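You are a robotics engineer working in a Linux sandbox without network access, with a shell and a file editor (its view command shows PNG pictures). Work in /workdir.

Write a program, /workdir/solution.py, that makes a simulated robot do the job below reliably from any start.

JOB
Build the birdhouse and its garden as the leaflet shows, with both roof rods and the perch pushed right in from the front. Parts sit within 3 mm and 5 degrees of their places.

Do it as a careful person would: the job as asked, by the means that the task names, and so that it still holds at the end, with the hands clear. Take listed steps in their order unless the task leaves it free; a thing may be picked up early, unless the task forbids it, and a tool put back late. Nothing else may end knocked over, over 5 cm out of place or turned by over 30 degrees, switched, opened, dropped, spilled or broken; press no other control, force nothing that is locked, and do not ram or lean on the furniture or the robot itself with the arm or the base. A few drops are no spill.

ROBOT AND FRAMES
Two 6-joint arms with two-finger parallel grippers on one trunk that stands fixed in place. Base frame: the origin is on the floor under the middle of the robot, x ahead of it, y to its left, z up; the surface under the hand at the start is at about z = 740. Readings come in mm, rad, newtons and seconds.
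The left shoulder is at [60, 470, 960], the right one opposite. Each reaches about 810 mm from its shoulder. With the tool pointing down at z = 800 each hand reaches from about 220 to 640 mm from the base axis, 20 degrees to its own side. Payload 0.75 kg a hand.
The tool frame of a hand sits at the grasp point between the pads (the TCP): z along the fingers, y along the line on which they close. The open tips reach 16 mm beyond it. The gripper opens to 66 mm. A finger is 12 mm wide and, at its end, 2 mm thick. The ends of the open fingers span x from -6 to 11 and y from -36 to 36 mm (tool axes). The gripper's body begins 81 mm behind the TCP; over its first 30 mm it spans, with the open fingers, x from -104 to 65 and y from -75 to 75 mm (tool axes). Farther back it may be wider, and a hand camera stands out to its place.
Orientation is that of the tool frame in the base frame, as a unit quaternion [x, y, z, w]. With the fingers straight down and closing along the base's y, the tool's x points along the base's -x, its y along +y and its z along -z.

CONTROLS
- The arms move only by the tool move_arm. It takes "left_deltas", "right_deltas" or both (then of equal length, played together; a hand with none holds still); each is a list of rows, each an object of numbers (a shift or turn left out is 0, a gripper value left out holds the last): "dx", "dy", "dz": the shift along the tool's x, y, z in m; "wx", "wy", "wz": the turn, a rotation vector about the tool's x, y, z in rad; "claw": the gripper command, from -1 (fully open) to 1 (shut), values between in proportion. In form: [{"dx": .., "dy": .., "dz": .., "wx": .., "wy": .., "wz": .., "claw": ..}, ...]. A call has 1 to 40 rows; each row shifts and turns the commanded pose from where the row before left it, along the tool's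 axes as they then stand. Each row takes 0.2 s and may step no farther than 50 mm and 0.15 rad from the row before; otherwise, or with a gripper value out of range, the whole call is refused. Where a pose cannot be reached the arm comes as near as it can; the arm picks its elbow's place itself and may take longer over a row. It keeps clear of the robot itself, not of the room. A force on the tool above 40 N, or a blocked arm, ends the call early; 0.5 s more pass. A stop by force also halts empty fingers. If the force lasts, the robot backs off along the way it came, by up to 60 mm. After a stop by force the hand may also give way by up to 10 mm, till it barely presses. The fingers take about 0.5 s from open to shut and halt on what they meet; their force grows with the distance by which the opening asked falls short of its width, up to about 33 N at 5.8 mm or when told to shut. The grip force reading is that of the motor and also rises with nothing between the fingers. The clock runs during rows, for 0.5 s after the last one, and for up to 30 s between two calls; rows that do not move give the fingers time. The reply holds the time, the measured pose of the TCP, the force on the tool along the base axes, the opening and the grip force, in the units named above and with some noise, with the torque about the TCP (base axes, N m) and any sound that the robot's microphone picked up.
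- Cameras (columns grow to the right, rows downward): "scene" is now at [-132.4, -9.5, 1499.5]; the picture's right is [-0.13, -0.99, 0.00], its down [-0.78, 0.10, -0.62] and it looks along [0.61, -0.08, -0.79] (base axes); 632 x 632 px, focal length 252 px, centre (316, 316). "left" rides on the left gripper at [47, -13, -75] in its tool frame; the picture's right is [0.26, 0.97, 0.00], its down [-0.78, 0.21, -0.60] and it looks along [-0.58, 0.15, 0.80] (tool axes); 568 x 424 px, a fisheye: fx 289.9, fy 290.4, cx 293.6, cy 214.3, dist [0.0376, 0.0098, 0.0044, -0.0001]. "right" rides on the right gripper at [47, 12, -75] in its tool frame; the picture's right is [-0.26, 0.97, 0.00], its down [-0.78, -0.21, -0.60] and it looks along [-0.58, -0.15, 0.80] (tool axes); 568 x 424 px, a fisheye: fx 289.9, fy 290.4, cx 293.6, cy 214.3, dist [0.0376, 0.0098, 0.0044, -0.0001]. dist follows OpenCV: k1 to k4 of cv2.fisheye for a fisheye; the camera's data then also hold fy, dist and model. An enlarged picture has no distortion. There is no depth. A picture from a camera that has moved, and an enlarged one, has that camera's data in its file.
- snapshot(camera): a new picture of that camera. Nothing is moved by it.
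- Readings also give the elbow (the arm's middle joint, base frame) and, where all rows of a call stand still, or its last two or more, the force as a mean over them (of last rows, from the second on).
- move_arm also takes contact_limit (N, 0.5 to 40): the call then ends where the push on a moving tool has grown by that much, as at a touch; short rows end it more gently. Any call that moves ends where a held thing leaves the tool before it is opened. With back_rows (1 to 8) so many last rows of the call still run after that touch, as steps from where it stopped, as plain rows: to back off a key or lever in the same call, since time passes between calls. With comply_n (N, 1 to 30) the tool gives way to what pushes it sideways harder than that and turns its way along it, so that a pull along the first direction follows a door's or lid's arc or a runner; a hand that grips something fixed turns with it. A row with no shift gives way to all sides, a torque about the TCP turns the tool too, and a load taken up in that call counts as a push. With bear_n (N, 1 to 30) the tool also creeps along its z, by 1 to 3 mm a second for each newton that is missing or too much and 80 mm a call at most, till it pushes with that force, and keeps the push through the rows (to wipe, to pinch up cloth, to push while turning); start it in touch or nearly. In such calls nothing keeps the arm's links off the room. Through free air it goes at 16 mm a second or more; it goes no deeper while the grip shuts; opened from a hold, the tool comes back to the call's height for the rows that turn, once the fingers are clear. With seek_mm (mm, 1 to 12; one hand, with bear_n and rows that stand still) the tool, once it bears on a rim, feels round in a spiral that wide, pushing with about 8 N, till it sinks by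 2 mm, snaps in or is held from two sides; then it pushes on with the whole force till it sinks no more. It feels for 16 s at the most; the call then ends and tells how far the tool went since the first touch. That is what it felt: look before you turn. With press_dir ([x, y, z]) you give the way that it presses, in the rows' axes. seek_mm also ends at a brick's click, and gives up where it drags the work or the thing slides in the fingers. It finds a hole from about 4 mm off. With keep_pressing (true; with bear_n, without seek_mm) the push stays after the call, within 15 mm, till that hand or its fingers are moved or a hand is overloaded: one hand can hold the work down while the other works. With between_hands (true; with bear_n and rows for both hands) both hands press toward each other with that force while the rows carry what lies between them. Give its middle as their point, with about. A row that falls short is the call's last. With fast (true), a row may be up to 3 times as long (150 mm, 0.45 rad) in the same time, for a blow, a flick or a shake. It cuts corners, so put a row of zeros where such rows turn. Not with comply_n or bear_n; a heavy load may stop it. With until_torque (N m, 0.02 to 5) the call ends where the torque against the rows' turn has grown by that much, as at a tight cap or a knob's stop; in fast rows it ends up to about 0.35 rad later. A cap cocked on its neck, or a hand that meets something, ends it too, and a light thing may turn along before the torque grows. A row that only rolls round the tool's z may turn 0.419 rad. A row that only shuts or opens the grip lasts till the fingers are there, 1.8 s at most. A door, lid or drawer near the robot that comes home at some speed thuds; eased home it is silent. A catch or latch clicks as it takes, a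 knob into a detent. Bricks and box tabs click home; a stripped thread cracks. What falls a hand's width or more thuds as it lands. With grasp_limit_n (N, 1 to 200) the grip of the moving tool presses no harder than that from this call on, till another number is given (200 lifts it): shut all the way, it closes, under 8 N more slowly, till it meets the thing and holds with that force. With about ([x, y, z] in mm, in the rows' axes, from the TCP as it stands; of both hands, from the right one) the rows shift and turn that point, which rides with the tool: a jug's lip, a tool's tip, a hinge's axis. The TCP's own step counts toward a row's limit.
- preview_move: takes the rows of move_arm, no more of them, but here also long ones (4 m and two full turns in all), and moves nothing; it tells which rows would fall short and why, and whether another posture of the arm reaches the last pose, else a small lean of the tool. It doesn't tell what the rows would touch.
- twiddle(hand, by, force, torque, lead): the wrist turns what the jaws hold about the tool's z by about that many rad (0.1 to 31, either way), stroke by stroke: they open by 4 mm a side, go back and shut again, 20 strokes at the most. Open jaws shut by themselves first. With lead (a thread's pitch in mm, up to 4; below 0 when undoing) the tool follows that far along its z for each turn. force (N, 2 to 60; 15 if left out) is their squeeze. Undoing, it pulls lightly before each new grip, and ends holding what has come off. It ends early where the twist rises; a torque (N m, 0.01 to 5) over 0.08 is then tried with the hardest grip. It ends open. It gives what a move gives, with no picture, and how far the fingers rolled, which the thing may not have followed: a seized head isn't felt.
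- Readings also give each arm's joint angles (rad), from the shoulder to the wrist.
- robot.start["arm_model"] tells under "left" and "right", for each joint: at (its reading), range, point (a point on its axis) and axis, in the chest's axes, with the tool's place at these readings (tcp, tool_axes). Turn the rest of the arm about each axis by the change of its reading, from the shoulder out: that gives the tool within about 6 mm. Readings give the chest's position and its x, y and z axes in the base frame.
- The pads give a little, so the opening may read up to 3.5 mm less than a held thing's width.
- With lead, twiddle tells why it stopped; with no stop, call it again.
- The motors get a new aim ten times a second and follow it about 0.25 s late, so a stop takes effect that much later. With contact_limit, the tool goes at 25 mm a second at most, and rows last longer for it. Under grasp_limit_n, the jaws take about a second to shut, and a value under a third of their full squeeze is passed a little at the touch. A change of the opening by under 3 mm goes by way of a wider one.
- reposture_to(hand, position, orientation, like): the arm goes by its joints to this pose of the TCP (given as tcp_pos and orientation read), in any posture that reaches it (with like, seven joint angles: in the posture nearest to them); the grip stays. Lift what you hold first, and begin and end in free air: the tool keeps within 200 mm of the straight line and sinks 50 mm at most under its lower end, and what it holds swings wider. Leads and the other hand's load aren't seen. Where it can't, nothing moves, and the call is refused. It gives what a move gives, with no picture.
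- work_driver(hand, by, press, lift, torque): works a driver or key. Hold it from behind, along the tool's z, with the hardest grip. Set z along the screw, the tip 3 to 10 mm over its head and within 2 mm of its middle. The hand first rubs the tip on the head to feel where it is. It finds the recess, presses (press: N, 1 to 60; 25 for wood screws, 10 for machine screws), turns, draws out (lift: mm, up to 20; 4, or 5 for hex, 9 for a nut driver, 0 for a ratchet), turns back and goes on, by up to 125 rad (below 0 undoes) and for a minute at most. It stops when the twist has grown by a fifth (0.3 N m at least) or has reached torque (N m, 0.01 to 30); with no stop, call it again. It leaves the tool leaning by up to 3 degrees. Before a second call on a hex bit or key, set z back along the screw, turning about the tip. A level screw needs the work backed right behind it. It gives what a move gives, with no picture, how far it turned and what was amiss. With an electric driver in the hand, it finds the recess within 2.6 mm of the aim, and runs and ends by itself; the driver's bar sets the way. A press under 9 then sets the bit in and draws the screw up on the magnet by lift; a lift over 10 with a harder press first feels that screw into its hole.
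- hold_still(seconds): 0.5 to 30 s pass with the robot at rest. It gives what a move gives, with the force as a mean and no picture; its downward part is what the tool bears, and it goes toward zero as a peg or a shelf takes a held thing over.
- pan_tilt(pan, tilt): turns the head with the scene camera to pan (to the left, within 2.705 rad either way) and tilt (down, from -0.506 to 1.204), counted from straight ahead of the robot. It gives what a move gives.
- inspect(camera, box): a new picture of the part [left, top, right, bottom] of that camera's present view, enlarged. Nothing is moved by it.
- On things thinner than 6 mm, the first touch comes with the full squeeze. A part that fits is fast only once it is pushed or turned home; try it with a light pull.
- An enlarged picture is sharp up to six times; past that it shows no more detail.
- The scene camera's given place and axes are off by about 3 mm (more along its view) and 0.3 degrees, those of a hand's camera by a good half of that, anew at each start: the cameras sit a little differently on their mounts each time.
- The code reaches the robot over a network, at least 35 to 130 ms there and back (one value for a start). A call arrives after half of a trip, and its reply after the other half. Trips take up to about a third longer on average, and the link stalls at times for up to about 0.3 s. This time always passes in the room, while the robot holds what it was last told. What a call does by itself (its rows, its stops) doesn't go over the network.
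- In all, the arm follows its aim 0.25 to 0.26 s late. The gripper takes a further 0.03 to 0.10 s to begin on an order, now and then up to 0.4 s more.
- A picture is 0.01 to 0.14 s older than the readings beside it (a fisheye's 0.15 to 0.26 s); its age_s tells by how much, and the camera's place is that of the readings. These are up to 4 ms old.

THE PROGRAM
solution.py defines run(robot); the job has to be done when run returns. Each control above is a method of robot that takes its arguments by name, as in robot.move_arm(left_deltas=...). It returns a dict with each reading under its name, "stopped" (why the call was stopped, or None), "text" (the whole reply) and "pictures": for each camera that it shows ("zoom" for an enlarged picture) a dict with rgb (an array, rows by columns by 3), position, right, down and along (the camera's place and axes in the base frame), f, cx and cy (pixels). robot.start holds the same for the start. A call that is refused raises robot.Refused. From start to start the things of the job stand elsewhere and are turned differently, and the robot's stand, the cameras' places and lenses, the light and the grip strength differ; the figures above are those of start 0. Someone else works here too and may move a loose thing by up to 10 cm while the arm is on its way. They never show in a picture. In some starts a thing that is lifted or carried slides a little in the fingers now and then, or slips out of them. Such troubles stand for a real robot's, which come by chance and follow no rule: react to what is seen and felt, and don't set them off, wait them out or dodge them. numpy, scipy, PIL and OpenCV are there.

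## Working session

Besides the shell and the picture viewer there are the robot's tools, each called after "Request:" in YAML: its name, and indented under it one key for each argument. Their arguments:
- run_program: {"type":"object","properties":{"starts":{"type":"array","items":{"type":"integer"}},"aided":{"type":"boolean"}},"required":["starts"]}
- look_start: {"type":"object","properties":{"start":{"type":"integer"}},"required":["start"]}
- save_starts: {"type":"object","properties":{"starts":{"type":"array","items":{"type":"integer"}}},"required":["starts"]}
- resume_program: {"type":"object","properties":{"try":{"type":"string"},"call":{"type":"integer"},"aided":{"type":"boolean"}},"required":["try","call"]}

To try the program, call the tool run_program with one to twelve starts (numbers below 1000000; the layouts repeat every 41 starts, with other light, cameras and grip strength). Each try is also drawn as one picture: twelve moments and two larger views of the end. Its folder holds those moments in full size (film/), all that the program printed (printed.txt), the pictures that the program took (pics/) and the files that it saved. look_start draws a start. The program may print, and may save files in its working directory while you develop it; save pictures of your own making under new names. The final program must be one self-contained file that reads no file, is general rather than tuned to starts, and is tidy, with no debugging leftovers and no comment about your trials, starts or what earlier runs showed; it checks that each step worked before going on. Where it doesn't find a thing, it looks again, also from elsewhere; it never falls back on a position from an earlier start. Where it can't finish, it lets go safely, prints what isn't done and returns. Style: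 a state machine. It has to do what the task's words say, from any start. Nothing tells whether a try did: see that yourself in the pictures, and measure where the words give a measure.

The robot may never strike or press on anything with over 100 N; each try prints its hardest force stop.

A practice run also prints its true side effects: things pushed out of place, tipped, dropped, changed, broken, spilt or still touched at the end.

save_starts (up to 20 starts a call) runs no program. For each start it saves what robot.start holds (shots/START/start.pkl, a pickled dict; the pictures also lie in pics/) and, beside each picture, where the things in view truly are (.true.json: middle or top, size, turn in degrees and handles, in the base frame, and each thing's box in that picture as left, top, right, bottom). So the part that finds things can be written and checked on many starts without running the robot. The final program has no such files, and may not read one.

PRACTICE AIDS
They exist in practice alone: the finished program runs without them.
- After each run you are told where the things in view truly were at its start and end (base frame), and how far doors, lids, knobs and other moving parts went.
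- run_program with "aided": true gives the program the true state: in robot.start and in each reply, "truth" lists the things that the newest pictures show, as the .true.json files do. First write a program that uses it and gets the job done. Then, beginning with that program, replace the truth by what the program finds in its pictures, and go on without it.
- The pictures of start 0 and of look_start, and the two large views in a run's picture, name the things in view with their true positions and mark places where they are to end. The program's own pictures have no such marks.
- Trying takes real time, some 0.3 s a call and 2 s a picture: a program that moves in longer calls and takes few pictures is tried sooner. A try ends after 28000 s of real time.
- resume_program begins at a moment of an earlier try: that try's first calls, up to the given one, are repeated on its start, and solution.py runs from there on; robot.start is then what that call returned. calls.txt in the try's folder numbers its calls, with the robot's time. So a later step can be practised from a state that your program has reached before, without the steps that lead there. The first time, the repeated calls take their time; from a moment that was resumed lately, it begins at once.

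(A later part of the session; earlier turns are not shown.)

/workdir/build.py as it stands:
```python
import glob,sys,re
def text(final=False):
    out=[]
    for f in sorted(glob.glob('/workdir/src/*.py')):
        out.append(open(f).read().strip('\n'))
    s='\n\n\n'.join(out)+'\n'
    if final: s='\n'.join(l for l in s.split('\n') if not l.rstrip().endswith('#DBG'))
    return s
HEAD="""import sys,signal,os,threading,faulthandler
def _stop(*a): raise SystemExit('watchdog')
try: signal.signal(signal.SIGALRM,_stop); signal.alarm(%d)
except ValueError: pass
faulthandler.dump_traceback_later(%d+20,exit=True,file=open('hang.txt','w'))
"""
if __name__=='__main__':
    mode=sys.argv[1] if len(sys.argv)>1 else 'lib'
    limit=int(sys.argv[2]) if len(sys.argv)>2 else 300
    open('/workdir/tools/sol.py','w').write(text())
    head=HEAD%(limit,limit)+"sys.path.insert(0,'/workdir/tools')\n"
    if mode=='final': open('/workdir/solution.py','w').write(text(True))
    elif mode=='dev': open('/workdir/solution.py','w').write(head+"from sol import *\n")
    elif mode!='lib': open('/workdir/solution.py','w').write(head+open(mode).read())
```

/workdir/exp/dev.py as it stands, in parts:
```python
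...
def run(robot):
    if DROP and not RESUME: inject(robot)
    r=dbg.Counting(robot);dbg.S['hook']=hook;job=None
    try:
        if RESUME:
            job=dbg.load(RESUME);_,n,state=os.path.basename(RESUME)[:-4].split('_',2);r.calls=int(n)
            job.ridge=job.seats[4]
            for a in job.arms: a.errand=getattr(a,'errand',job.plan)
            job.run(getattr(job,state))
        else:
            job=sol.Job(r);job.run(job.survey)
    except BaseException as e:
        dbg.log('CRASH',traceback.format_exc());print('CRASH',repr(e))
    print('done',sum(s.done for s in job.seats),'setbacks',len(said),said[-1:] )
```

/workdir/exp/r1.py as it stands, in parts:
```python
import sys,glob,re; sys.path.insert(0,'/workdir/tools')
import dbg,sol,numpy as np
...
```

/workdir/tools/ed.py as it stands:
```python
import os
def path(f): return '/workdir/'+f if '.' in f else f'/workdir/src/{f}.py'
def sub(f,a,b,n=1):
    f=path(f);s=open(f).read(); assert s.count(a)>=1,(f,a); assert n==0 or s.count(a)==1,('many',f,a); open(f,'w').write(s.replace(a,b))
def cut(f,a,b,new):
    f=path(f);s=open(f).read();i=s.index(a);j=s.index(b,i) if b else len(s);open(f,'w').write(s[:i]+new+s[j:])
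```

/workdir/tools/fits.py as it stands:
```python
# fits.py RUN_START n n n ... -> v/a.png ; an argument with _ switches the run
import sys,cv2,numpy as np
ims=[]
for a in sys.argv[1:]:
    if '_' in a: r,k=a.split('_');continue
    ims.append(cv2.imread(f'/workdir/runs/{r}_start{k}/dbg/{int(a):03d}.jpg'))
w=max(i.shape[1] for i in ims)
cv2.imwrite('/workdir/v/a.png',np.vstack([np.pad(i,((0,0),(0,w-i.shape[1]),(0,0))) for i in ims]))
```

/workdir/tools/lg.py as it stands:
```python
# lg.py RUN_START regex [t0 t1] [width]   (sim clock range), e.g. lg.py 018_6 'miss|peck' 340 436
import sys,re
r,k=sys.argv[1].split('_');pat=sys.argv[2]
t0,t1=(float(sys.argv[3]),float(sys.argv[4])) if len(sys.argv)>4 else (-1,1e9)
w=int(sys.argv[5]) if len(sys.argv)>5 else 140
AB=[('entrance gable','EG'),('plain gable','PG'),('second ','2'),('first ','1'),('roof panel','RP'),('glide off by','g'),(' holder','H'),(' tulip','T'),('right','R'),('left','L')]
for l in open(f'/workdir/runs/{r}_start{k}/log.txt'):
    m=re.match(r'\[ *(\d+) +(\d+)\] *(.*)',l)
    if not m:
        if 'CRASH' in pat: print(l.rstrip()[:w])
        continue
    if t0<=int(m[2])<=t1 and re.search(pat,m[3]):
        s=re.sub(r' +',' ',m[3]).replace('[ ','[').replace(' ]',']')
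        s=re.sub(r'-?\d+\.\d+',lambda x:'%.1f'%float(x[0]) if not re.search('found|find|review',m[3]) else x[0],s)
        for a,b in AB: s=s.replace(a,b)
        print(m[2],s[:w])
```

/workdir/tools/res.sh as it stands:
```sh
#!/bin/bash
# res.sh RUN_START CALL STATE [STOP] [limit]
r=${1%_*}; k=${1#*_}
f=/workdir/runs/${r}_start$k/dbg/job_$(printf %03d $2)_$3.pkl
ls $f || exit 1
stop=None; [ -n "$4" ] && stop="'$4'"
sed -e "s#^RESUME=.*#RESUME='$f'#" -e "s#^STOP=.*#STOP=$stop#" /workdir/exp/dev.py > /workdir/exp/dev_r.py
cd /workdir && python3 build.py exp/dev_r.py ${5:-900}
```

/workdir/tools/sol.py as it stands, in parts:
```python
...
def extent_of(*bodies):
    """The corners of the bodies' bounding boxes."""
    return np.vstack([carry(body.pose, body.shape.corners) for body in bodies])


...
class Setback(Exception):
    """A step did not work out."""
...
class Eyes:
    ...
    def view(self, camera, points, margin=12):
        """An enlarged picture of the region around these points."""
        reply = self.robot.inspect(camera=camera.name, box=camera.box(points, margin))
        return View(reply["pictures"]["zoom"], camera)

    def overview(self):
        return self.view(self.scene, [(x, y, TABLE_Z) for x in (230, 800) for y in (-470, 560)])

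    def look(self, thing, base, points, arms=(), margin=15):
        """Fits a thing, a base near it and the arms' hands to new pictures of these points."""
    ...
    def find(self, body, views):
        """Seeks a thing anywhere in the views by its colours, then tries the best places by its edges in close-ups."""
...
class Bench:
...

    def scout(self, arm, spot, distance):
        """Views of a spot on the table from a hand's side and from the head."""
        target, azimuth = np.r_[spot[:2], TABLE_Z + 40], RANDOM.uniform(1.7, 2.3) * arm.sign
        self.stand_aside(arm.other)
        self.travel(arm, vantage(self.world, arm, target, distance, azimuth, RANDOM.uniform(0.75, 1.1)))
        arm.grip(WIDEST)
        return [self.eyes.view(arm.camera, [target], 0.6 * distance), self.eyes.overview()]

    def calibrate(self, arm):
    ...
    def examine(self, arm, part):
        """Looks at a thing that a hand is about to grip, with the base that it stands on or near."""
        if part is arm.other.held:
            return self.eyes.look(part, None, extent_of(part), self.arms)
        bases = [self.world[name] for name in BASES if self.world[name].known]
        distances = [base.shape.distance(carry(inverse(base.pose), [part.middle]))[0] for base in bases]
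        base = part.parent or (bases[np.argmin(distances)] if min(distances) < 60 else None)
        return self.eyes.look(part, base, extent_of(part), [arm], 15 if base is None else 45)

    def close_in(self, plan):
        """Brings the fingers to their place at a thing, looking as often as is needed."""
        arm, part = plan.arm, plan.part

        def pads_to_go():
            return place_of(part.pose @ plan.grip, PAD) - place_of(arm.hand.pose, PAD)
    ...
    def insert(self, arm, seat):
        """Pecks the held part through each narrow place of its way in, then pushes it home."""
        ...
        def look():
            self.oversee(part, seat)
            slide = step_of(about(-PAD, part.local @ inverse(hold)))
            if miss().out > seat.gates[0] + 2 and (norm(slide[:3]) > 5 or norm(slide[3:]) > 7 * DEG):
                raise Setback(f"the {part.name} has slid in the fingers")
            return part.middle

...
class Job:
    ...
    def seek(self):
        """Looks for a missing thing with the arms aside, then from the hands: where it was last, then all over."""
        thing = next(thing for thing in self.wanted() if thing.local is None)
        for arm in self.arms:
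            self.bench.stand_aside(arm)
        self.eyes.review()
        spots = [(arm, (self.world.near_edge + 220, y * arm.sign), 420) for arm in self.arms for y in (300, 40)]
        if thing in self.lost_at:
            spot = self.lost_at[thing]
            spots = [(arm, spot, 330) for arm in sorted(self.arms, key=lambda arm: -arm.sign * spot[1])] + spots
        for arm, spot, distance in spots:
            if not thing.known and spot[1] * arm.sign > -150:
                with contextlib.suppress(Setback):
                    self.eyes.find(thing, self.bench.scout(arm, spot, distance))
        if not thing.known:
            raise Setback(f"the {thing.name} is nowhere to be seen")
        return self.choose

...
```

Request:
run_program:
  starts: [129,131,132,135,136,138,139,142,143,147]

```text
start 129: the program ran to its end; ended at 380 s after 221 calls; force stops 0; side effects: none; picture: runs/028_start129/film.png
truly, at the start (base frame, mm): birdhouse floor middle [457.0, 7.0, 749.0], turned -91.0 degrees; plain gable middle [501.0, 414.0, 818.0], turned -1.0 degrees; entrance gable middle [500.0, 357.0, 818.0], turned -1.0 degrees; side wall middle [498.0, 306.0, 796.0], turned -1.0 degrees; roof panel middle [528.0, -186.0, 787.0], turned 178.0 degrees; side wall middle [497.0, 252.0, 796.0], turned -1.0 degrees; roof panel middle [531.0, -240.0, 787.0], turned 178.0 degrees; ridge board middle [525.0, -133.0, 771.0], turned 3.0 degrees; picket fence middle [294.0, 184.0, 770.0], turned 5.0 degrees; wooden tulip middle [485.0, 151.0, 767.0], turned -179.0 degrees; picket fence middle [299.0, 135.0, 770.0], turned 5.0 degrees; wooden tulip middle [324.0, 384.0, 767.0], turned 61.0 degrees; roof rod middle [344.0, -187.0, 765.0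], turned 9.0 degrees; roof rod middle [299.0, -194.0, 765.0], turned 9.0 degrees; perch middle [388.0, -181.0, 765.0], turned 9.0 degrees; garden holder middle [292.0, 209.0, 747.0], turned -85.0 degrees
truly, at the end (base frame, mm): birdhouse floor middle [457.0, 7.0, 749.0], turned -91.0 degrees; plain gable middle [501.0, 414.0, 818.0], turned -1.0 degrees; entrance gable middle [500.0, 357.0, 818.0], turned -2.0 degrees; side wall middle [498.0, 306.0, 796.0], turned -1.0 degrees; roof panel middle [528.0, -186.0, 787.0], turned 178.0 degrees; side wall middle [497.0, 252.0, 796.0], turned -1.0 degrees; roof panel middle [531.0, -240.0, 787.0], turned 178.0 degrees; ridge board middle [525.0, -133.0, 771.0], turned 3.0 degrees; picket fence middle [294.0, 184.0, 770.0], turned 5.0 degrees; wooden tulip middle [400.0, 68.0, 777.0], turned -129.0 degrees; picket fence middle [299.0, 135.0, 770.0], turned 5.0 degrees; wooden tulip middle [398.0, -53.0, 777.0], turned -49.0 degrees; roof rod middle [344.0, -187.0, 765.0], turned 9.0 degrees; roof rod middle [299.0, -194.0, 765.0], turned 9.0 degrees; perch middle [388.0, -181.0, 765.0], turned 9.0 degrees
done 2 setbacks 6 ['The birdhouse and its garden are built.']

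start 131: the program ran to its end; ended at 287 s after 173 calls; force stops 0; side effects: none; picture: runs/028_start131/film.png
truly, at the start (base frame, mm): birdhouse floor middle [365.0, -10.0, 749.0], turned 12.0 degrees; plain gable middle [541.0, 322.0, 818.0], turned -1.0 degrees; entrance gable middle [540.0, 265.0, 818.0], turned -1.0 degrees; side wall middle [539.0, 214.0, 796.0], turned -1.0 degrees; roof panel middle [516.0, -243.0, 787.0], turned 172.0 degrees; side wall middle [537.0, 160.0, 796.0], turned -1.0 degrees; roof panel middle [513.0, -297.0, 787.0], turned 172.0 degrees; ridge board middle [518.0, -190.0, 771.0], turned -3.0 degrees; picket fence middle [391.0, 250.0, 770.0], turned -2.0 degrees; wooden tulip middle [579.0, 18.0, 767.0], turned -141.0 degrees; picket fence middle [389.0, 200.0, 770.0], turned -2.0 degrees; wooden tulip middle [312.0, 249.0, 767.0], turned 12.0 degrees; roof rod middle [340.0, -223.0, 765.0], turned -1.0 degrees; roof rod middle [295.0, -222.0, 765.0], turned -1.0 degrees; perch middle [385.0, -225.0, 765.0], turned -1.0 degrees; rod rest middle [339.0, -227.0, 754.0], turned -1.0 degrees
truly, at the end (base frame, mm): birdhouse floor middle [390.0, -9.0, 749.0], turned -76.0 degrees; plain gable middle [541.0, 322.0, 818.0], turned -1.0 degrees; entrance gable middle [540.0, 265.0, 818.0], turned -1.0 degrees; side wall middle [539.0, 214.0, 796.0], turned -1.0 degrees; roof panel middle [516.0, -243.0, 787.0], turned 172.0 degrees; side wall middle [537.0, 160.0, 796.0], turned -1.0 degrees; roof panel middle [513.0, -297.0, 787.0], turned 172.0 degrees; ridge board middle [518.0, -190.0, 771.0], turned -3.0 degrees; picket fence middle [391.0, 250.0, 770.0], turned -2.0 degrees; wooden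 tulip middle [319.0, 34.0, 777.0], turned 7.0 degrees; picket fence middle [389.0, 200.0, 770.0], turned -2.0 degrees; wooden tulip middle [349.0, -82.0, 777.0], turned 105.0 degrees; roof rod middle [340.0, -223.0, 765.0], turned -1.0 degrees; roof rod middle [295.0, -222.0, 765.0], turned -1.0 degrees; perch middle [385.0, -225.0, 765.0], turned -1.0 degrees
done 2 setbacks 3 ['The birdhouse and its garden are built.']

start 132: the program ran to its end; ended at 487 s after 757 calls; force stops 0; side effects: bird tulip pink on the floor; picture: runs/028_start132/film.png
truly, at the start (base frame, mm): birdhouse floor middle [468.0, 115.0, 749.0], turned -99.0 degrees; plain gable middle [521.0, 460.0, 818.0], turned -3.0 degrees; entrance gable middle [518.0, 403.0, 818.0], turned -3.0 degrees; side wall middle [516.0, 352.0, 796.0], turned -3.0 degrees; roof panel middle [530.0, -126.0, 787.0], turned 179.0 degrees; side wall middle [513.0, 298.0, 796.0], turned -3.0 degrees; roof panel middle [534.0, -180.0, 787.0], turned 179.0 degrees; ridge board middle [527.0, -72.0, 771.0], turned 4.0 degrees; picket fence middle [371.0, 325.0, 770.0], turned 0.0 degrees; wooden tulip middle [293.0, 221.0, 767.0], turned -155.0 degrees; picket fence middle [371.0, 275.0, 770.0], turned 0.0 degrees; wooden tulip middle [279.0, 330.0, 767.0], turned -15.0 degrees; roof rod middle [323.0, -140.0, 765.0], turned 5.0 degrees; roof rod middle [278.0, -144.0, 765.0], turned 5.0 degrees; perch middle [389.0, -112.0, 756.0], turned -72.0 degrees; rod rest middle [323.0, -144.0, 754.0], turned 5.0 degrees
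truly, at the end (base frame, mm): birdhouse floor middle [468.0, 114.0, 749.0], turned -98.0 degrees; plain gable middle [521.0, 460.0, 818.0], turned -3.0 degrees; entrance gable middle [518.0, 403.0, 818.0], turned -3.0 degrees; side wall middle [516.0, 352.0, 796.0], turned -3.0 degrees; roof panel middle [530.0, -126.0, 787.0], turned 179.0 degrees; side wall middle [513.0, 298.0, 796.0], turned -3.0 degrees; roof panel middle [534.0, -180.0, 787.0], turned 179.0 degrees; ridge board middle [527.0, -72.0, 771.0], turned 4.0 degrees; picket fence middle [371.0, 325.0, 770.0], turned 0.0 degrees; wooden tulip middle [-399.0, 358.0, 10.0], turned -27.0 degrees; picket fence middle [371.0, 275.0, 770.0], turned 0.0 degrees; wooden tulip middle [402.0, 63.0, 777.0], turned 85.0 degrees; roof rod middle [323.0, -140.0, 765.0], turned 5.0 degrees; roof rod middle [278.0, -144.0, 765.0], turned 5.0 degrees; perch middle [389.0, -112.0, 756.0], turned -72.0 degrees; garden holder middle [371.0, 350.0, 747.0], turned -90.0 degrees
CRASH SystemExit('watchdog')
done 1 setbacks 8 ['dislodge: no hand can bring the pink tulip to its place']

start 135: the program ran to its end; ended at 556 s after 359 calls; force stops 0; side effects: none; picture: runs/028_start135/film.png
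truly, at the start (base frame, mm): birdhouse floor middle [410.0, 39.0, 749.0], turned 162.0 degrees; plain gable middle [531.0, 380.0, 818.0], turned -7.0 degrees; entrance gable middle [524.0, 323.0, 818.0], turned -7.0 degrees; side wall middle [518.0, 273.0, 796.0], turned -7.0 degrees; roof panel middle [527.0, -237.0, 787.0], turned 169.0 degrees; side wall middle [511.0, 219.0, 796.0], turned -7.0 degrees; roof panel middle [521.0, -291.0, 787.0], turned 169.0 degrees; ridge board middle [533.0, -184.0, 771.0], turned -6.0 degrees; picket fence middle [378.0, 266.0, 770.0], turned -5.0 degrees; wooden tulip middle [583.0, 147.0, 767.0], turned -73.0 degrees; picket fence middle [374.0, 217.0, 770.0], turned -5.0 degrees; wooden tulip middle [419.0, 467.0, 767.0], turned 0.0 degrees; roof rod middle [320.0, -191.0, 765.0], turned 3.0 degrees; roof rod middle [275.0, -193.0, 765.0], turned 3.0 degrees; perch middle [365.0, -141.0, 756.0], turned -50.0 degrees; garden holder middle [380.0, 291.0, 747.0], turned -95.0 degrees
truly, at the end (base frame, mm): birdhouse floor middle [411.0, -23.0, 749.0], turned -92.0 degrees; plain gable middle [531.0, 380.0, 818.0], turned -7.0 degrees; entrance gable middle [524.0, 323.0, 818.0], turned -7.0 degrees; side wall middle [518.0, 273.0, 796.0], turned -7.0 degrees; roof panel middle [527.0, -237.0, 787.0], turned 169.0 degrees; side wall middle [511.0, 219.0, 796.0], turned -7.0 degrees; roof panel middle [521.0, -291.0, 787.0], turned 169.0 degrees; ridge board middle [533.0, -184.0, 771.0], turned -6.0 degrees; picket fence middle [378.0, 266.0, 770.0], turned -5.0 degrees; wooden tulip middle [623.0, 141.0, 750.0], turned 30.0 degrees; picket fence middle [374.0, 217.0, 770.0], turned -5.0 degrees; wooden tulip middle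 [351.0, -81.0, 777.0], turned -148.0 degrees; roof rod middle [320.0, -191.0, 765.0], turned 3.0 degrees; roof rod middle [275.0, -193.0, 765.0], turned 3.0 degrees; perch middle [365.0, -141.0, 756.0], turned -50.0 degrees; garden holder middle [380.0, 291.0, 747.0], turned -95.0 degrees
done 1 setbacks 13 ['Not done: pink tulip.']

start 136: the program ran to its end; ended at 477 s after 544 calls; force stops 0; side effects: bird tulip yellow on the floor; picture: runs/028_start136/film.png
truly, at the start (base frame, mm): birdhouse floor middle [455.0, 61.0, 749.0], turned -99.0 degrees; plain gable middle [532.0, 394.0, 818.0], turned -1.0 degrees; entrance gable middle [531.0, 337.0, 818.0], turned -1.0 degrees; side wall middle [531.0, 286.0, 796.0], turned -1.0 degrees; roof panel middle [524.0, -182.0, 787.0], turned -176.0 degrees; side wall middle [530.0, 232.0, 796.0], turned -1.0 degrees; roof panel middle [532.0, -235.0, 787.0], turned -176.0 degrees; ridge board middle [515.0, -128.0, 771.0], turned 9.0 degrees; picket fence middle [373.0, 264.0, 770.0], turned 4.0 degrees; wooden tulip middle [296.0, 222.0, 767.0], turned -3.0 degrees; picket fence middle [377.0, 214.0, 770.0], turned 4.0 degrees; wooden tulip middle [271.0, 309.0, 767.0], turned 52.0 degrees; roof rod middle [319.0, -162.0, 765.0], turned -1.0 degrees; roof rod middle [274.0, -162.0, 765.0], turned -1.0 degrees; perch middle [393.0, -204.0, 746.0], turned -178.0 degrees; rod rest middle [319.0, -166.0, 754.0], turned -1.0 degrees
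truly, at the end (base frame, mm): birdhouse floor middle [455.0, 61.0, 749.0], turned -99.0 degrees; plain gable middle [532.0, 394.0, 818.0], turned -1.0 degrees; entrance gable middle [531.0, 337.0, 818.0], turned -1.0 degrees; side wall middle [531.0, 286.0, 796.0], turned -1.0 degrees; roof panel middle [524.0, -182.0, 787.0], turned -176.0 degrees; side wall middle [530.0, 232.0, 796.0], turned -1.0 degrees; roof panel middle [532.0, -235.0, 787.0], turned -176.0 degrees; ridge board middle [515.0, -128.0, 771.0], turned 9.0 degrees; picket fence middle [373.0, 264.0, 770.0], turned 4.0 degrees; wooden tulip middle [314.0, 109.0, 750.0], turned 12.0 degrees; picket fence middle [377.0, 214.0, 770.0], turned 4.0 degrees; wooden tulip middle [-78.0, 334.0, 10.0], turned -160.0 degrees; roof rod middle [319.0, -162.0, 765.0], turned -1.0 degrees; roof rod middle [274.0, -162.0, 765.0], turned -1.0 degrees; perch middle [393.0, -204.0, 746.0], turned -178.0 degrees
done 0 setbacks 11 ['Not done: pink tulip, yellow tulip.']

start 138: the program ran to its end; ended at 235 s after 146 calls; force stops 0; side effects: none; picture: runs/028_start138/film.png
truly, at the start (base frame, mm): birdhouse floor middle [463.0, -68.0, 749.0], turned -99.0 degrees; plain gable middle [534.0, 270.0, 818.0], turned 2.0 degrees; entrance gable middle [536.0, 213.0, 818.0], turned 2.0 degrees; side wall middle [538.0, 162.0, 796.0], turned 2.0 degrees; roof panel middle [535.0, -283.0, 787.0], turned 178.0 degrees; side wall middle [540.0, 109.0, 796.0], turned 2.0 degrees; roof panel middle [537.0, -337.0, 787.0], turned 178.0 degrees; ridge board middle [532.0, -229.0, 771.0], turned 3.0 degrees; picket fence middle [337.0, 164.0, 770.0], turned -2.0 degrees; wooden tulip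 middle [364.0, 337.0, 767.0], turned -111.0 degrees; picket fence middle [335.0, 114.0, 770.0], turned -2.0 degrees; wooden tulip middle [447.0, 332.0, 767.0], turned 90.0 degrees; roof rod middle [325.0, -267.0, 765.0], turned 7.0 degrees; roof rod middle [281.0, -273.0, 765.0], turned 7.0 degrees; perch middle [425.0, -295.0, 746.0], turned -174.0 degrees; garden holder middle [338.0, 189.0, 747.0], turned -92.0 degrees
truly, at the end (base frame, mm): birdhouse floor middle [463.0, -68.0, 749.0], turned -99.0 degrees; plain gable middle [534.0, 270.0, 818.0], turned 2.0 degrees; entrance gable middle [536.0, 213.0, 818.0], turned 2.0 degrees; side wall middle [538.0, 162.0, 796.0], turned 2.0 degrees; roof panel middle [535.0, -283.0, 787.0], turned 178.0 degrees; side wall middle [541.0, 108.0, 796.0], turned 2.0 degrees; roof panel middle [537.0, -337.0, 787.0], turned 178.0 degrees; ridge board middle [532.0, -229.0, 771.0], turned 3.0 degrees; picket fence middle [337.0, 164.0, 770.0], turned -2.0 degrees; wooden tulip middle [415.0, 1.0, 777.0], turned 163.0 degrees; picket fence middle [335.0, 114.0, 770.0], turned -2.0 degrees; wooden tulip middle [396.0, -117.0, 777.0], turned -20.0 degrees; roof rod middle [325.0, -267.0, 765.0], turned 7.0 degrees; roof rod middle [281.0, -273.0, 765.0], turned 7.0 degrees; perch middle [425.0, -295.0, 746.0], turned -174.0 degrees
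done 2 setbacks 4 ['The birdhouse and its garden are built.']

start 139: the program ran to its end; ended at 346 s after 198 calls; force stops 0; side effects: none; picture: runs/028_start139/film.png
truly, at the start (base frame, mm): birdhouse floor middle [434.0, 88.0, 749.0], turned -90.0 degrees; plain gable middle [509.0, 425.0, 818.0], turned -2.0 degrees; entrance gable middle [507.0, 368.0, 818.0], turned -2.0 degrees; side wall middle [505.0, 317.0, 796.0], turned -2.0 degrees; roof panel middle [520.0, -129.0, 787.0], turned 174.0 degrees; side wall middle [503.0, 263.0, 796.0], turned -2.0 degrees; roof panel middle [520.0, -183.0, 787.0], turned 174.0 degrees; ridge board middle [521.0, -75.0, 771.0], turned -1.0 degrees; picket fence middle [370.0, 285.0, 770.0], turned 1.0 degrees; wooden tulip middle [603.0, 164.0, 767.0], turned -27.0 degrees; picket fence middle [371.0, 235.0, 770.0], turned 1.0 degrees; wooden tulip middle [305.0, 418.0, 767.0], turned 10.0 degrees; roof rod middle [339.0, -139.0, 765.0], turned 8.0 degrees; roof rod middle [295.0, -145.0, 765.0], turned 8.0 degrees; perch middle [384.0, -134.0, 765.0], turned 8.0 degrees; rod rest middle [339.0, -143.0, 754.0], turned 8.0 degrees
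truly, at the end (base frame, mm): birdhouse floor middle [434.0, 88.0, 749.0], turned -90.0 degrees; plain gable middle [509.0, 425.0, 818.0], turned -2.0 degrees; entrance gable middle [507.0, 368.0, 818.0], turned -2.0 degrees; side wall middle [505.0, 317.0, 796.0], turned -2.0 degrees; roof panel middle [520.0, -129.0, 787.0], turned 174.0 degrees; side wall middle [503.0, 263.0, 796.0], turned -2.0 degrees; roof panel middle [520.0, -183.0, 787.0], turned 174.0 degrees; ridge board middle [521.0, -75.0, 771.0], turned -1.0 degrees; picket fence middle [370.0, 285.0, 770.0], turned 1.0 degrees; wooden tulip middle [377.0, 149.0, 777.0], turned 147.0 degrees; picket fence middle [371.0, 235.0, 770.0], turned 1.0 degrees; wooden tulip middle [376.0, 29.0, 777.0], turned 11.0 degrees; roof rod middle [339.0, -139.0, 765.0], turned 8.0 degrees; roof rod middle [295.0, -145.0, 765.0], turned 8.0 degrees; perch middle [384.0, -134.0, 765.0], turned 8.0 degrees; garden holder middle [370.0, 310.0, 747.0], turned -89.0 degrees
done 2 setbacks 7 ['The birdhouse and its garden are built.']

start 142: the program ran to its end; ended at 398 s after 426 calls; force stops 0; side effects: none; picture: runs/028_start142/film.png
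truly, at the start (base frame, mm): birdhouse floor middle [461.0, -27.0, 749.0], turned -104.0 degrees; plain gable middle [520.0, 325.0, 818.0], turned -5.0 degrees; entrance gable middle [515.0, 268.0, 818.0], turned -5.0 degrees; side wall middle [511.0, 218.0, 796.0], turned -5.0 degrees; roof panel middle [527.0, -252.0, 787.0], turned -176.0 degrees; side wall middle [506.0, 164.0, 796.0], turned -5.0 degrees; roof panel middle [536.0, -306.0, 787.0], turned -176.0 degrees; ridge board middle [519.0, -199.0, 771.0], turned 9.0 degrees; picket fence middle [375.0, 216.0, 770.0], turned 1.0 degrees; wooden tulip middle [264.0, 160.0, 767.0], turned -159.0 degrees; picket fence middle [376.0, 166.0, 770.0], turned 1.0 degrees; wooden tulip middle [677.0, 327.0, 767.0], turned 54.0 degrees; roof rod middle [338.0, -237.0, 765.0], turned 2.0 degrees; roof rod middle [293.0, -239.0, 765.0], turned 2.0 degrees; perch middle [370.0, -188.0, 756.0], turned -8.0 degrees; rod rest middle [338.0, -241.0, 754.0], turned 2.0 degrees
truly, at the end (base frame, mm): birdhouse floor middle [461.0, -27.0, 749.0], turned -104.0 degrees; plain gable middle [520.0, 325.0, 818.0], turned -5.0 degrees; entrance gable middle [515.0, 268.0, 818.0], turned -5.0 degrees; side wall middle [511.0, 218.0, 796.0], turned -5.0 degrees; roof panel middle [527.0, -252.0, 787.0], turned -176.0 degrees; side wall middle [506.0, 164.0, 796.0], turned -5.0 degrees; roof panel middle [536.0, -306.0, 787.0], turned -176.0 degrees; ridge board middle [519.0, -199.0, 771.0], turned 9.0 degrees; picket fence middle [375.0, 216.0, 770.0], turned 1.0 degrees; wooden tulip middle [141.0, 166.0, 55.0], turned -72.0 degrees; picket fence middle [376.0, 166.0, 770.0], turned 1.0 degrees; wooden tulip middle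 [676.0, 355.0, 750.0], turned 101.0 degrees; roof rod middle [338.0, -237.0, 765.0], turned 2.0 degrees; roof rod middle [293.0, -239.0, 765.0], turned 2.0 degrees; perch middle [370.0, -188.0, 756.0], turned -8.0 degrees
done 0 setbacks 11 ['Not done: pink tulip, yellow tulip.']

start 143: the program ran to its end; ended at 263 s after 170 calls; force stops 0; side effects: none; picture: runs/028_start143/film.png
truly, at the start (base frame, mm): birdhouse floor middle [480.0, -4.0, 749.0], turned 89.0 degrees; plain gable middle [537.0, 383.0, 818.0], turned -1.0 degrees; entrance gable middle [537.0, 326.0, 818.0], turned -1.0 degrees; side wall middle [536.0, 275.0, 796.0], turned -1.0 degrees; roof panel middle [506.0, -227.0, 787.0], turned 171.0 degrees; side wall middle [536.0, 221.0, 796.0], turned -1.0 degrees; roof panel middle [502.0, -281.0, 787.0], turned 171.0 degrees; ridge board middle [509.0, -173.0, 771.0], turned -4.0 degrees; picket fence middle [406.0, 215.0, 770.0], turned 2.0 degrees; wooden tulip middle [532.0, 147.0, 767.0], turned -133.0 degrees; picket fence middle [407.0, 165.0, 770.0], turned 2.0 degrees; wooden tulip middle [319.0, 392.0, 767.0], turned -52.0 degrees; roof rod middle [327.0, -206.0, 765.0], turned 9.0 degrees; roof rod middle [282.0, -213.0, 765.0], turned 9.0 degrees; perch middle [371.0, -200.0, 765.0], turned 9.0 degrees; garden holder middle [405.0, 240.0, 747.0], turned -88.0 degrees
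truly, at the end (base frame, mm): birdhouse floor middle [481.0, -4.0, 749.0], turned 89.0 degrees; plain gable middle [537.0, 383.0, 818.0], turned -1.0 degrees; entrance gable middle [537.0, 326.0, 818.0], turned -1.0 degrees; side wall middle [536.0, 275.0, 796.0], turned -1.0 degrees; roof panel middle [506.0, -227.0, 787.0], turned 171.0 degrees; side wall middle [536.0, 221.0, 796.0], turned -1.0 degrees; roof panel middle [502.0, -281.0, 787.0], turned 171.0 degrees; ridge board middle [509.0, -173.0, 771.0], turned -4.0 degrees; picket fence middle [406.0, 215.0, 770.0], turned 2.0 degrees; wooden tulip middle [538.0, -65.0, 777.0], turned -69.0 degrees; picket fence middle [408.0, 165.0, 770.0], turned 2.0 degrees; wooden tulip middle [540.0, 55.0, 777.0], turned 0.0 degrees; roof rod middle [327.0, -206.0, 765.0], turned 9.0 degrees; roof rod middle [282.0, -213.0, 765.0], turned 9.0 degrees; perch middle [371.0, -200.0, 765.0], turned 9.0 degrees
done 2 setbacks 3 ['The birdhouse and its garden are built.']

start 147: the program ran to its end; ended at 224 s after 117 calls; force stops 0; side effects: none; picture: runs/028_start147/film.png
truly, at the start (base frame, mm): birdhouse floor middle [485.0, 84.0, 749.0], turned -74.0 degrees; plain gable middle [524.0, 463.0, 818.0], turned 1.0 degrees; entrance gable middle [525.0, 406.0, 818.0], turned 1.0 degrees; side wall middle [526.0, 355.0, 796.0], turned 1.0 degrees; roof panel middle [513.0, -202.0, 787.0], turned 160.0 degrees; side wall middle [527.0, 301.0, 796.0], turned 1.0 degrees; roof panel middle [498.0, -254.0, 787.0], turned 160.0 degrees; ridge board middle [527.0, -150.0, 771.0], turned -15.0 degrees; picket fence middle [373.0, 296.0, 770.0], turned -5.0 degrees; wooden tulip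 middle [480.0, 237.0, 767.0], turned -30.0 degrees; picket fence middle [369.0, 246.0, 770.0], turned -5.0 degrees; roof rod middle [323.0, -147.0, 765.0], turned 8.0 degrees; roof rod middle [278.0, -153.0, 765.0], turned 8.0 degrees; perch middle [368.0, -142.0, 765.0], turned 8.0 degrees; garden holder middle [375.0, 321.0, 747.0], turned -95.0 degrees; wall holder middle [526.0, 382.0, 747.0], turned -89.0 degrees
truly, at the end (base frame, mm): birdhouse floor middle [485.0, 84.0, 749.0], turned -74.0 degrees; plain gable middle [524.0, 463.0, 818.0], turned 1.0 degrees; entrance gable middle [525.0, 406.0, 818.0], turned 1.0 degrees; side wall middle [526.0, 355.0, 796.0], turned 1.0 degrees; roof panel middle [513.0, -202.0, 787.0], turned 160.0 degrees; side wall middle [527.0, 301.0, 796.0], turned 1.0 degrees; roof panel middle [498.0, -254.0, 787.0], turned 160.0 degrees; ridge board middle [527.0, -150.0, 771.0], turned -15.0 degrees; picket fence middle [373.0, 296.0, 770.0], turned -5.0 degrees; wooden tulip middle [497.0, 244.0, 750.0], turned -62.0 degrees; picket fence middle [369.0, 246.0, 770.0], turned -5.0 degrees; wooden tulip middle [625.0, 551.0, 750.0], turned 115.0 degrees; roof rod middle [323.0, -147.0, 765.0], turned 8.0 degrees; roof rod middle [278.0, -153.0, 765.0], turned 8.0 degrees; perch middle [368.0, -142.0, 765.0], turned 8.0 degrees; garden holder middle [375.0, 321.0, 747.0], turned -95.0 degrees
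done 0 setbacks 11 ['Not done: pink tulip, yellow tulip.']
```

```bash
cd /workdir && for k in 132 135 136 142 147; do echo "== $k"; python3 tools/lg.py 028_$k 'plan|gripp|SETB|found [py][ie][nl]|INJ' 30 900 100 | grep -v injected | awk '/found/{sub(/\] .*/,"]"); gsub(/\.[0-9]*/,"")} {k=$0; sub(/^[0-9]+ /,"",k); if(!(k in s)) print; s[k]=1}' | head -17; done
```

```text
== 132
73 plan pinkT -> pinkT L cost 0.0 pad [0. 0. 37.] z [0.2 0.1 -1.0] xz -0.3 flip 1
94 INJECT pinkT
106 SETBACK pick the pinkT is not seen where it should be 
111 plan yellowT -> yellowT L cost 0.0 pad [0. -0. 37.] z [0.2 0.1 -1.0] xz 0.3 flip 1
129 INJECT yellowT
136 found yellowT [249 330 749]
136 plan pinkT -> pinkT L cost 0.0 pad [0. 0. 37.] z [0.2 0.1 -1.0] xz 0.3 flip 1
220 SETBACK seek the pinkT is nowhere to be seen 
373 found pinkT [639 -190 757]
373 plan yellowT -> yellowT L cost 1.0 pad [0. 0. 37.] z [-0.2 0.6 -0.8] xz 0.7 flip 1
392 gripped yellowT 20.4
412 SETBACK dislodge no hand can bring the pinkT to its place 
== 135
72 plan yellowT -> yellowT L cost 0.0 pad [0. 0. 37.] z [0.1 0.2 -1.0] xz 0.2 flip 1
95 INJECT yellowT
101 found yellowT [408 474 749]
101 plan pinkT -> pinkT L cost 0.4 pad [0. 0. 37.] z [0.2 -0.0 -1.0] xz 0.3 flip 1
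119 INJECT pinkT
128 found pinkT [582 144 750]
128 plan yellowT -> yellowT L cost 1.2 pad [0. 0. 37.] z [0.5 -0.4 -0.8] xz 0.6 flip 1
141 gripped yellowT 20.4
165 plan floor -> 6 L cost 0.9 pad [-48. -101. 2.] z [0.2 -0.1 -1.0] xz -0.3 flip 1
179 gripped floor 8.5
196 plan push pinkT [24.8 -24.8 0.] 9.7
231 found pinkT [615 132 748]
231 SETBACK dislodge no hand can bring the pinkT to its place 
231 found pinkT [614 132 749]
231 plan floor -> 1 L cost 0.1 pad [-70. 25. 2.] z [0.2 -0.1 -1.0] xz -0.3 flip 1
254 gripped floor 29.3
275 found pinkT [617 134 747]
== 136
72 plan pinkT -> pinkT L cost 0.0 pad [0. 0. 37.] z [0.2 0.2 -1.0] xz 0.3 flip 1
93 INJECT pinkT
100 found pinkT [317 109 749]
100 plan yellowT -> yellowT L cost 0.0 pad [0. 0. 37.] z [-0.1 -0.3 -1.0] xz 0.3 flip 1
112 INJECT yellowT
123 SETBACK pick the yellowT is not seen where it should be 
127 plan yellowT -> yellowT L cost 0.0 pad [0. 0. 37.] z [0.0 0.3 -1.0] xz 0.3 flip 1
193 SETBACK seek the yellowT is nowhere to be seen 
== 142
73 plan pinkT -> pinkT L cost 0.0 pad [0. 0. 37.] z [0.1 0.2 -1.0] xz 0.3 flip 1
98 INJECT pinkT
104 plan pinkT -> pinkT L cost 0.0 pad [0. 0. 37.] z [0.2 0.2 -1.0] xz 0.3 flip 1
113 SETBACK pick the pinkT is not seen where it should be 
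120 plan pinkT -> pinkT L cost 0.0 pad [0. 0. 37.] z [-0.2 -0.2 -1.0] xz 0.3 flip 1
192 SETBACK seek the pinkT is nowhere to be seen 
212 found pinkT [621 -325 765]
212 plan pinkT -> pinkT R cost 0.5 pad [-0. -0. 37.] z [0.2 0.3 -0.9] xz 0.3 flip 1
232 plan pinkT -> pinkT R cost 0.6 pad [-0. -0. 37.] z [0.1 0.3 -0.9] xz -0.3 flip 1
252 found pinkT [628 -267 769]
252 plan yellowT -> yellowT L cost 0.7 pad [0. 0. 37.] z [0.2 -0.5 -0.9] xz 0.5 flip 1
277 INJECT yellowT
282 found yellowT [623 342 767]
282 plan pinkT -> pinkT R cost 1.6 pad [0. 0. 37.] z [0.2 -0.3 -0.9] xz 0.2 flip 1
306 plan pinkT -> pinkT R cost 1.9 pad [0. 0. 37.] z [0.2 -0.3 -0.9] xz -0.2 flip 1
== 147
77 plan pinkT -> pinkT L cost 0.0 pad [0. 0. 37.] z [-0.1 0.2 -1.0] xz -0.3 flip 1
98 INJECT pinkT
108 SETBACK pick the pinkT is not seen where it should be 
114 plan yellowT -> yellowT L cost 0.0 pad [-0. -0. 37.] z [0.2 -0.2 -1.0] xz -0.3 flip 1
130 INJECT yellowT
134 plan yellowT -> yellowT L cost 0.0 pad [-0. -0. 37.] z [0.1 -0.2 -1.0] xz -0.3 flip 1
139 SETBACK pick the yellowT is not seen where it should be 
144 plan pinkT -> pinkT L cost 0.0 pad [0. 0. 37.] z [-0.1 0.2 -1.0] xz 0.3 flip 1
155 found pinkT [495 246 749]
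155 plan yellowT -> yellowT L cost 0.0 pad [-0. 0. 37.] z [0.1 -0.2 -1.0] xz 0.3 flip 1
168 found yellowT [628 543 750]
168 plan yellowT -> yellowT L cost 5.0 pad [0. -0. 37.] z [0.1 -0.3 -0.9] xz 0.2 flip 1
185 plan yellowT -> yellowT L cost 6.0 pad [0. -0. 37.] z [0.1 -0.3 -0.9] xz 0.2 flip 1
196 found yellowT [618 535 765]
196 plan yellowT -> yellowT L cost 0.0 pad [-0. -0. 37.] z [0.4 -0.4 -0.8] xz 0.1 flip 1
208 plan yellowT -> yellowT L cost 0.1 pad [0. 0. 37.] z [0.6 -0.4 -0.7] xz -0.5 flip 1
```

```bash
cd /workdir && python3 tools/lg.py 028_147 'SETB|surpr|fit.*yellow' 169 225 120 | awk '!/fit/|| ++n%3==1' | head -30;  python3 tools/lg.py 028_142 'SETB|surpr|found y|plan y' 277 400 100 | head -12
```

```text
180 fit 86 0.1s yellowT 132/19% | moved L hand 2.6mm 0.1d (1.4s), yellowT 2.1mm 1.0d (0.8s)
180 SETBACK pick the yellowT is not seen where it should be 
192 fit 89 0.0s yellowT 123/22% | moved L hand 3.1mm 0.1d (1.7s), yellowT 1.5mm 3.0d (0.9s)
192 SETBACK pick the yellowT is not seen where it should be 
196 fit 92 0.0s yellowT 17/52% | moved yellowT 1.1mm 0.5d (0.4s)
196 fit 95 0.0s yellowT 14/55% | moved yellowT 1.5mm 2.2d (0.7s)
196 fit 98 0.0s yellowT 9/61% | moved yellowT 1.6mm 0.8d (0.5s)
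196 fit 101 0.0s yellowT 18/65% | moved yellowT 3.0mm 4.1d (0.8s)
196 fit 104 0.0s yellowT 19/86% | moved yellowT 3.1mm 3.2d (0.8s)
196 fit 107 0.0s yellowT 14/58% | moved yellowT 2.1mm 0.5d (0.6s)
203 fit 110 0.2s yellowT 113/18% wallH 88/97% PG 167/95% EG 298/90% 2wall 129/96% 1wall 116/99% | moved 
203 SETBACK pick the yellowT is not seen where it should be 
213 fit 113 0.2s yellowT 146/11% wallH 82/98% PG 167/95% EG 298/90% 2wall 129/96% 1wall 116/99% | moved yellowT 1.1mm 0.8d (
213 SETBACK pick the yellowT is not seen where it should be 
282 SETBACK pick injected knock 
282 found yellowT [623.44 342.52 767.23] 92.94 0.79
297 SETBACK pick the pinkT is not seen where it should be 
313 SETBACK pick the pinkT is not seen where it should be 
389 SETBACK seek the pinkT is nowhere to be seen 
```

```bash
cd /workdir && python3 tools/fits.py 028_147 86 110 && python3 - <<'E'
import cv2
im=cv2.imread('/workdir/v/a.png');cv2.imwrite('/workdir/v/a.png',cv2.resize(im,None,fx=0.6,fy=0.6,interpolation=cv2.INTER_AREA))
E
```

```text
(no output)
```

View /workdir/v/a.png

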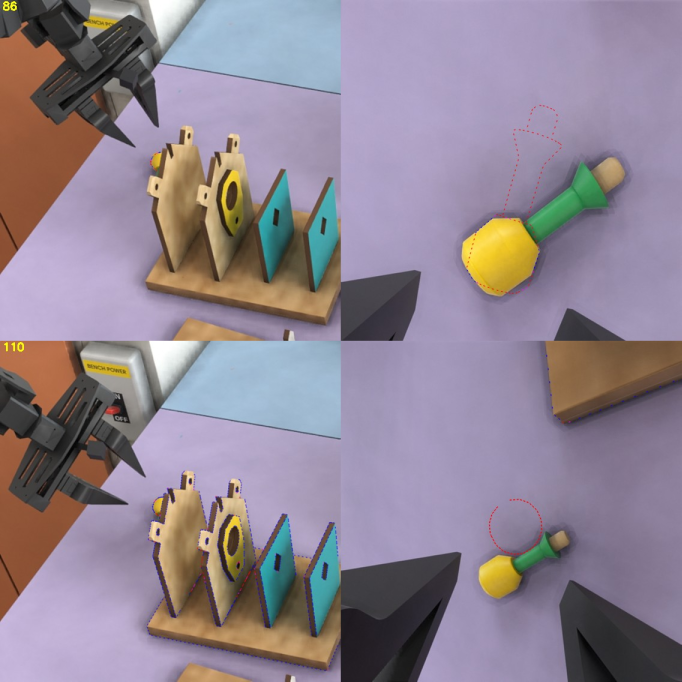

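```bash
cd /workdir && cat > /tmp/e3.py <<'E'
import sys;sys.path.insert(0,'/workdir/tools')
from ed import *
sub('h_hands','''    def scout(self, arm, spot, distance):
        """Views of a spot on the table from a hand's side and from the head."""
''','''    def search(self, arm, thing, spot, radius):
        """Seeks a thing with a hand's camera around a spot, and with the head's all over the table."""
        return self.eyes.find(thing, [self.eyes.view(arm.camera, [spot], radius), self.eyes.overview()])

    def scout(self, arm, thing, spot, distance):
        """Takes a hand to where it sees a spot of the table from the side, and seeks a thing there."""
''')
sub('h_hands','''        return [self.eyes.view(arm.camera, [target], 0.6 * distance), self.eyes.overview()]
''','''        self.search(arm, thing, target, 0.6 * distance)
''')
sub('i_job','self.eyes.find(thing, self.bench.scout(arm, spot, distance))','self.bench.scout(arm, thing, spot, distance)')
sub('h_hands','''        if part is arm.other.held:
            return self.eyes.look(part, None, extent_of(part), self.arms)
''','''        if part is arm.other.held:
            self.eyes.look(part, None, extent_of(part), self.arms)
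            return
''')
sub('h_hands','''        return self.eyes.look(part, base, extent_of(part), [arm], 15 if base is None else 45)
''','''        try:
            self.eyes.look(part, base, extent_of(part), [arm], 15 if base is None else 45)
        except Unseen as unseen:
            if part.parent is None and part is not base and self.search(arm, part, part.middle, part.shape.radius + 40):
                raise Setback(f"the {part.name} has moved") from unseen
            raise
''')
E
python3 /tmp/e3.py; awk 'length>120 && !/#DBG/{print FILENAME": "FNR}' src/*.py; sed -n 1,75p src/d_vision.py | grep -n -A22 "def box"; ls runs/028_start147/dbg/job_*pick*
```

```text
74:    def box(self, points, margin):
75-        """The square of the plain picture around these points, with a margin in mm."""
runs/028_start147/dbg/job_041_pick.pkl
runs/028_start147/dbg/job_053_pick.pkl
runs/028_start147/dbg/job_059_pick.pkl
runs/028_start147/dbg/job_071_pick.pkl
runs/028_start147/dbg/job_077_pick.pkl
runs/028_start147/dbg/job_083_pick.pkl
runs/028_start147/dbg/job_092_pick.pkl
runs/028_start147/dbg/job_097_pick.pkl
runs/028_start147/dbg/job_107_pick.pkl
runs/028_start147/dbg/job_112_pick.pkl
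```

```bash
cd /workdir && sed -i 's/^            job.ridge=job.seats\[4\]$/            job.counts["setbacks"]=0/' exp/dev.py && bash tools/res.sh 028_147 92 pick '' 1200
```

```text
/workdir/runs/028_start147/dbg/job_092_pick.pkl
```

Request:
resume_program:
  try: "028_start147"
  call: 92

```text
start 147: the program ran to its end; ended at 415 s after 142 calls; force stops 0; side effects: none; picture: runs/029_start147/film.png
truly, at the start (base frame, mm): birdhouse floor middle [485.0, 84.0, 749.0], turned -74.0 degrees; plain gable middle [524.0, 463.0, 818.0], turned 1.0 degrees; entrance gable middle [525.0, 406.0, 818.0], turned 1.0 degrees; side wall middle [526.0, 355.0, 796.0], turned 1.0 degrees; roof panel middle [513.0, -202.0, 787.0], turned 160.0 degrees; side wall middle [527.0, 301.0, 796.0], turned 1.0 degrees; roof panel middle [498.0, -254.0, 787.0], turned 160.0 degrees; ridge board middle [527.0, -150.0, 771.0], turned -15.0 degrees; picket fence middle [373.0, 296.0, 770.0], turned -5.0 degrees; wooden tulip middle [480.0, 237.0, 767.0], turned -30.0 degrees; picket fence middle [369.0, 246.0, 770.0], turned -5.0 degrees; roof rod middle [323.0, -147.0, 765.0], turned 8.0 degrees; roof rod middle [278.0, -153.0, 765.0], turned 8.0 degrees; perch middle [368.0, -142.0, 765.0], turned 8.0 degrees; garden holder middle [375.0, 321.0, 747.0], turned -95.0 degrees; wall holder middle [526.0, 382.0, 747.0], turned -89.0 degrees
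truly, at the end (base frame, mm): birdhouse floor middle [488.0, 63.0, 749.0], turned -87.0 degrees; plain gable middle [524.0, 463.0, 818.0], turned 1.0 degrees; entrance gable middle [525.0, 406.0, 818.0], turned 1.0 degrees; side wall middle [526.0, 355.0, 796.0], turned 1.0 degrees; roof panel middle [513.0, -202.0, 787.0], turned 160.0 degrees; side wall middle [527.0, 301.0, 796.0], turned 1.0 degrees; roof panel middle [498.0, -254.0, 787.0], turned 160.0 degrees; ridge board middle [527.0, -150.0, 771.0], turned -15.0 degrees; picket fence middle [373.0, 296.0, 770.0], turned -5.0 degrees; wooden tulip middle [427.0, 120.0, 777.0], turned -61.0 degrees; picket fence middle [369.0, 246.0, 770.0], turned -5.0 degrees; wooden tulip middle [433.0, 1.0, 777.0], turned 148.0 degrees; roof rod middle [323.0, -147.0, 765.0], turned 8.0 degrees; roof rod middle [278.0, -153.0, 765.0], turned 8.0 degrees; perch middle [368.0, -142.0, 765.0], turned 8.0 degrees; garden holder middle [375.0, 321.0, 747.0], turned -95.0 degrees
done 2 setbacks 4 ['The birdhouse and its garden are built.']
```

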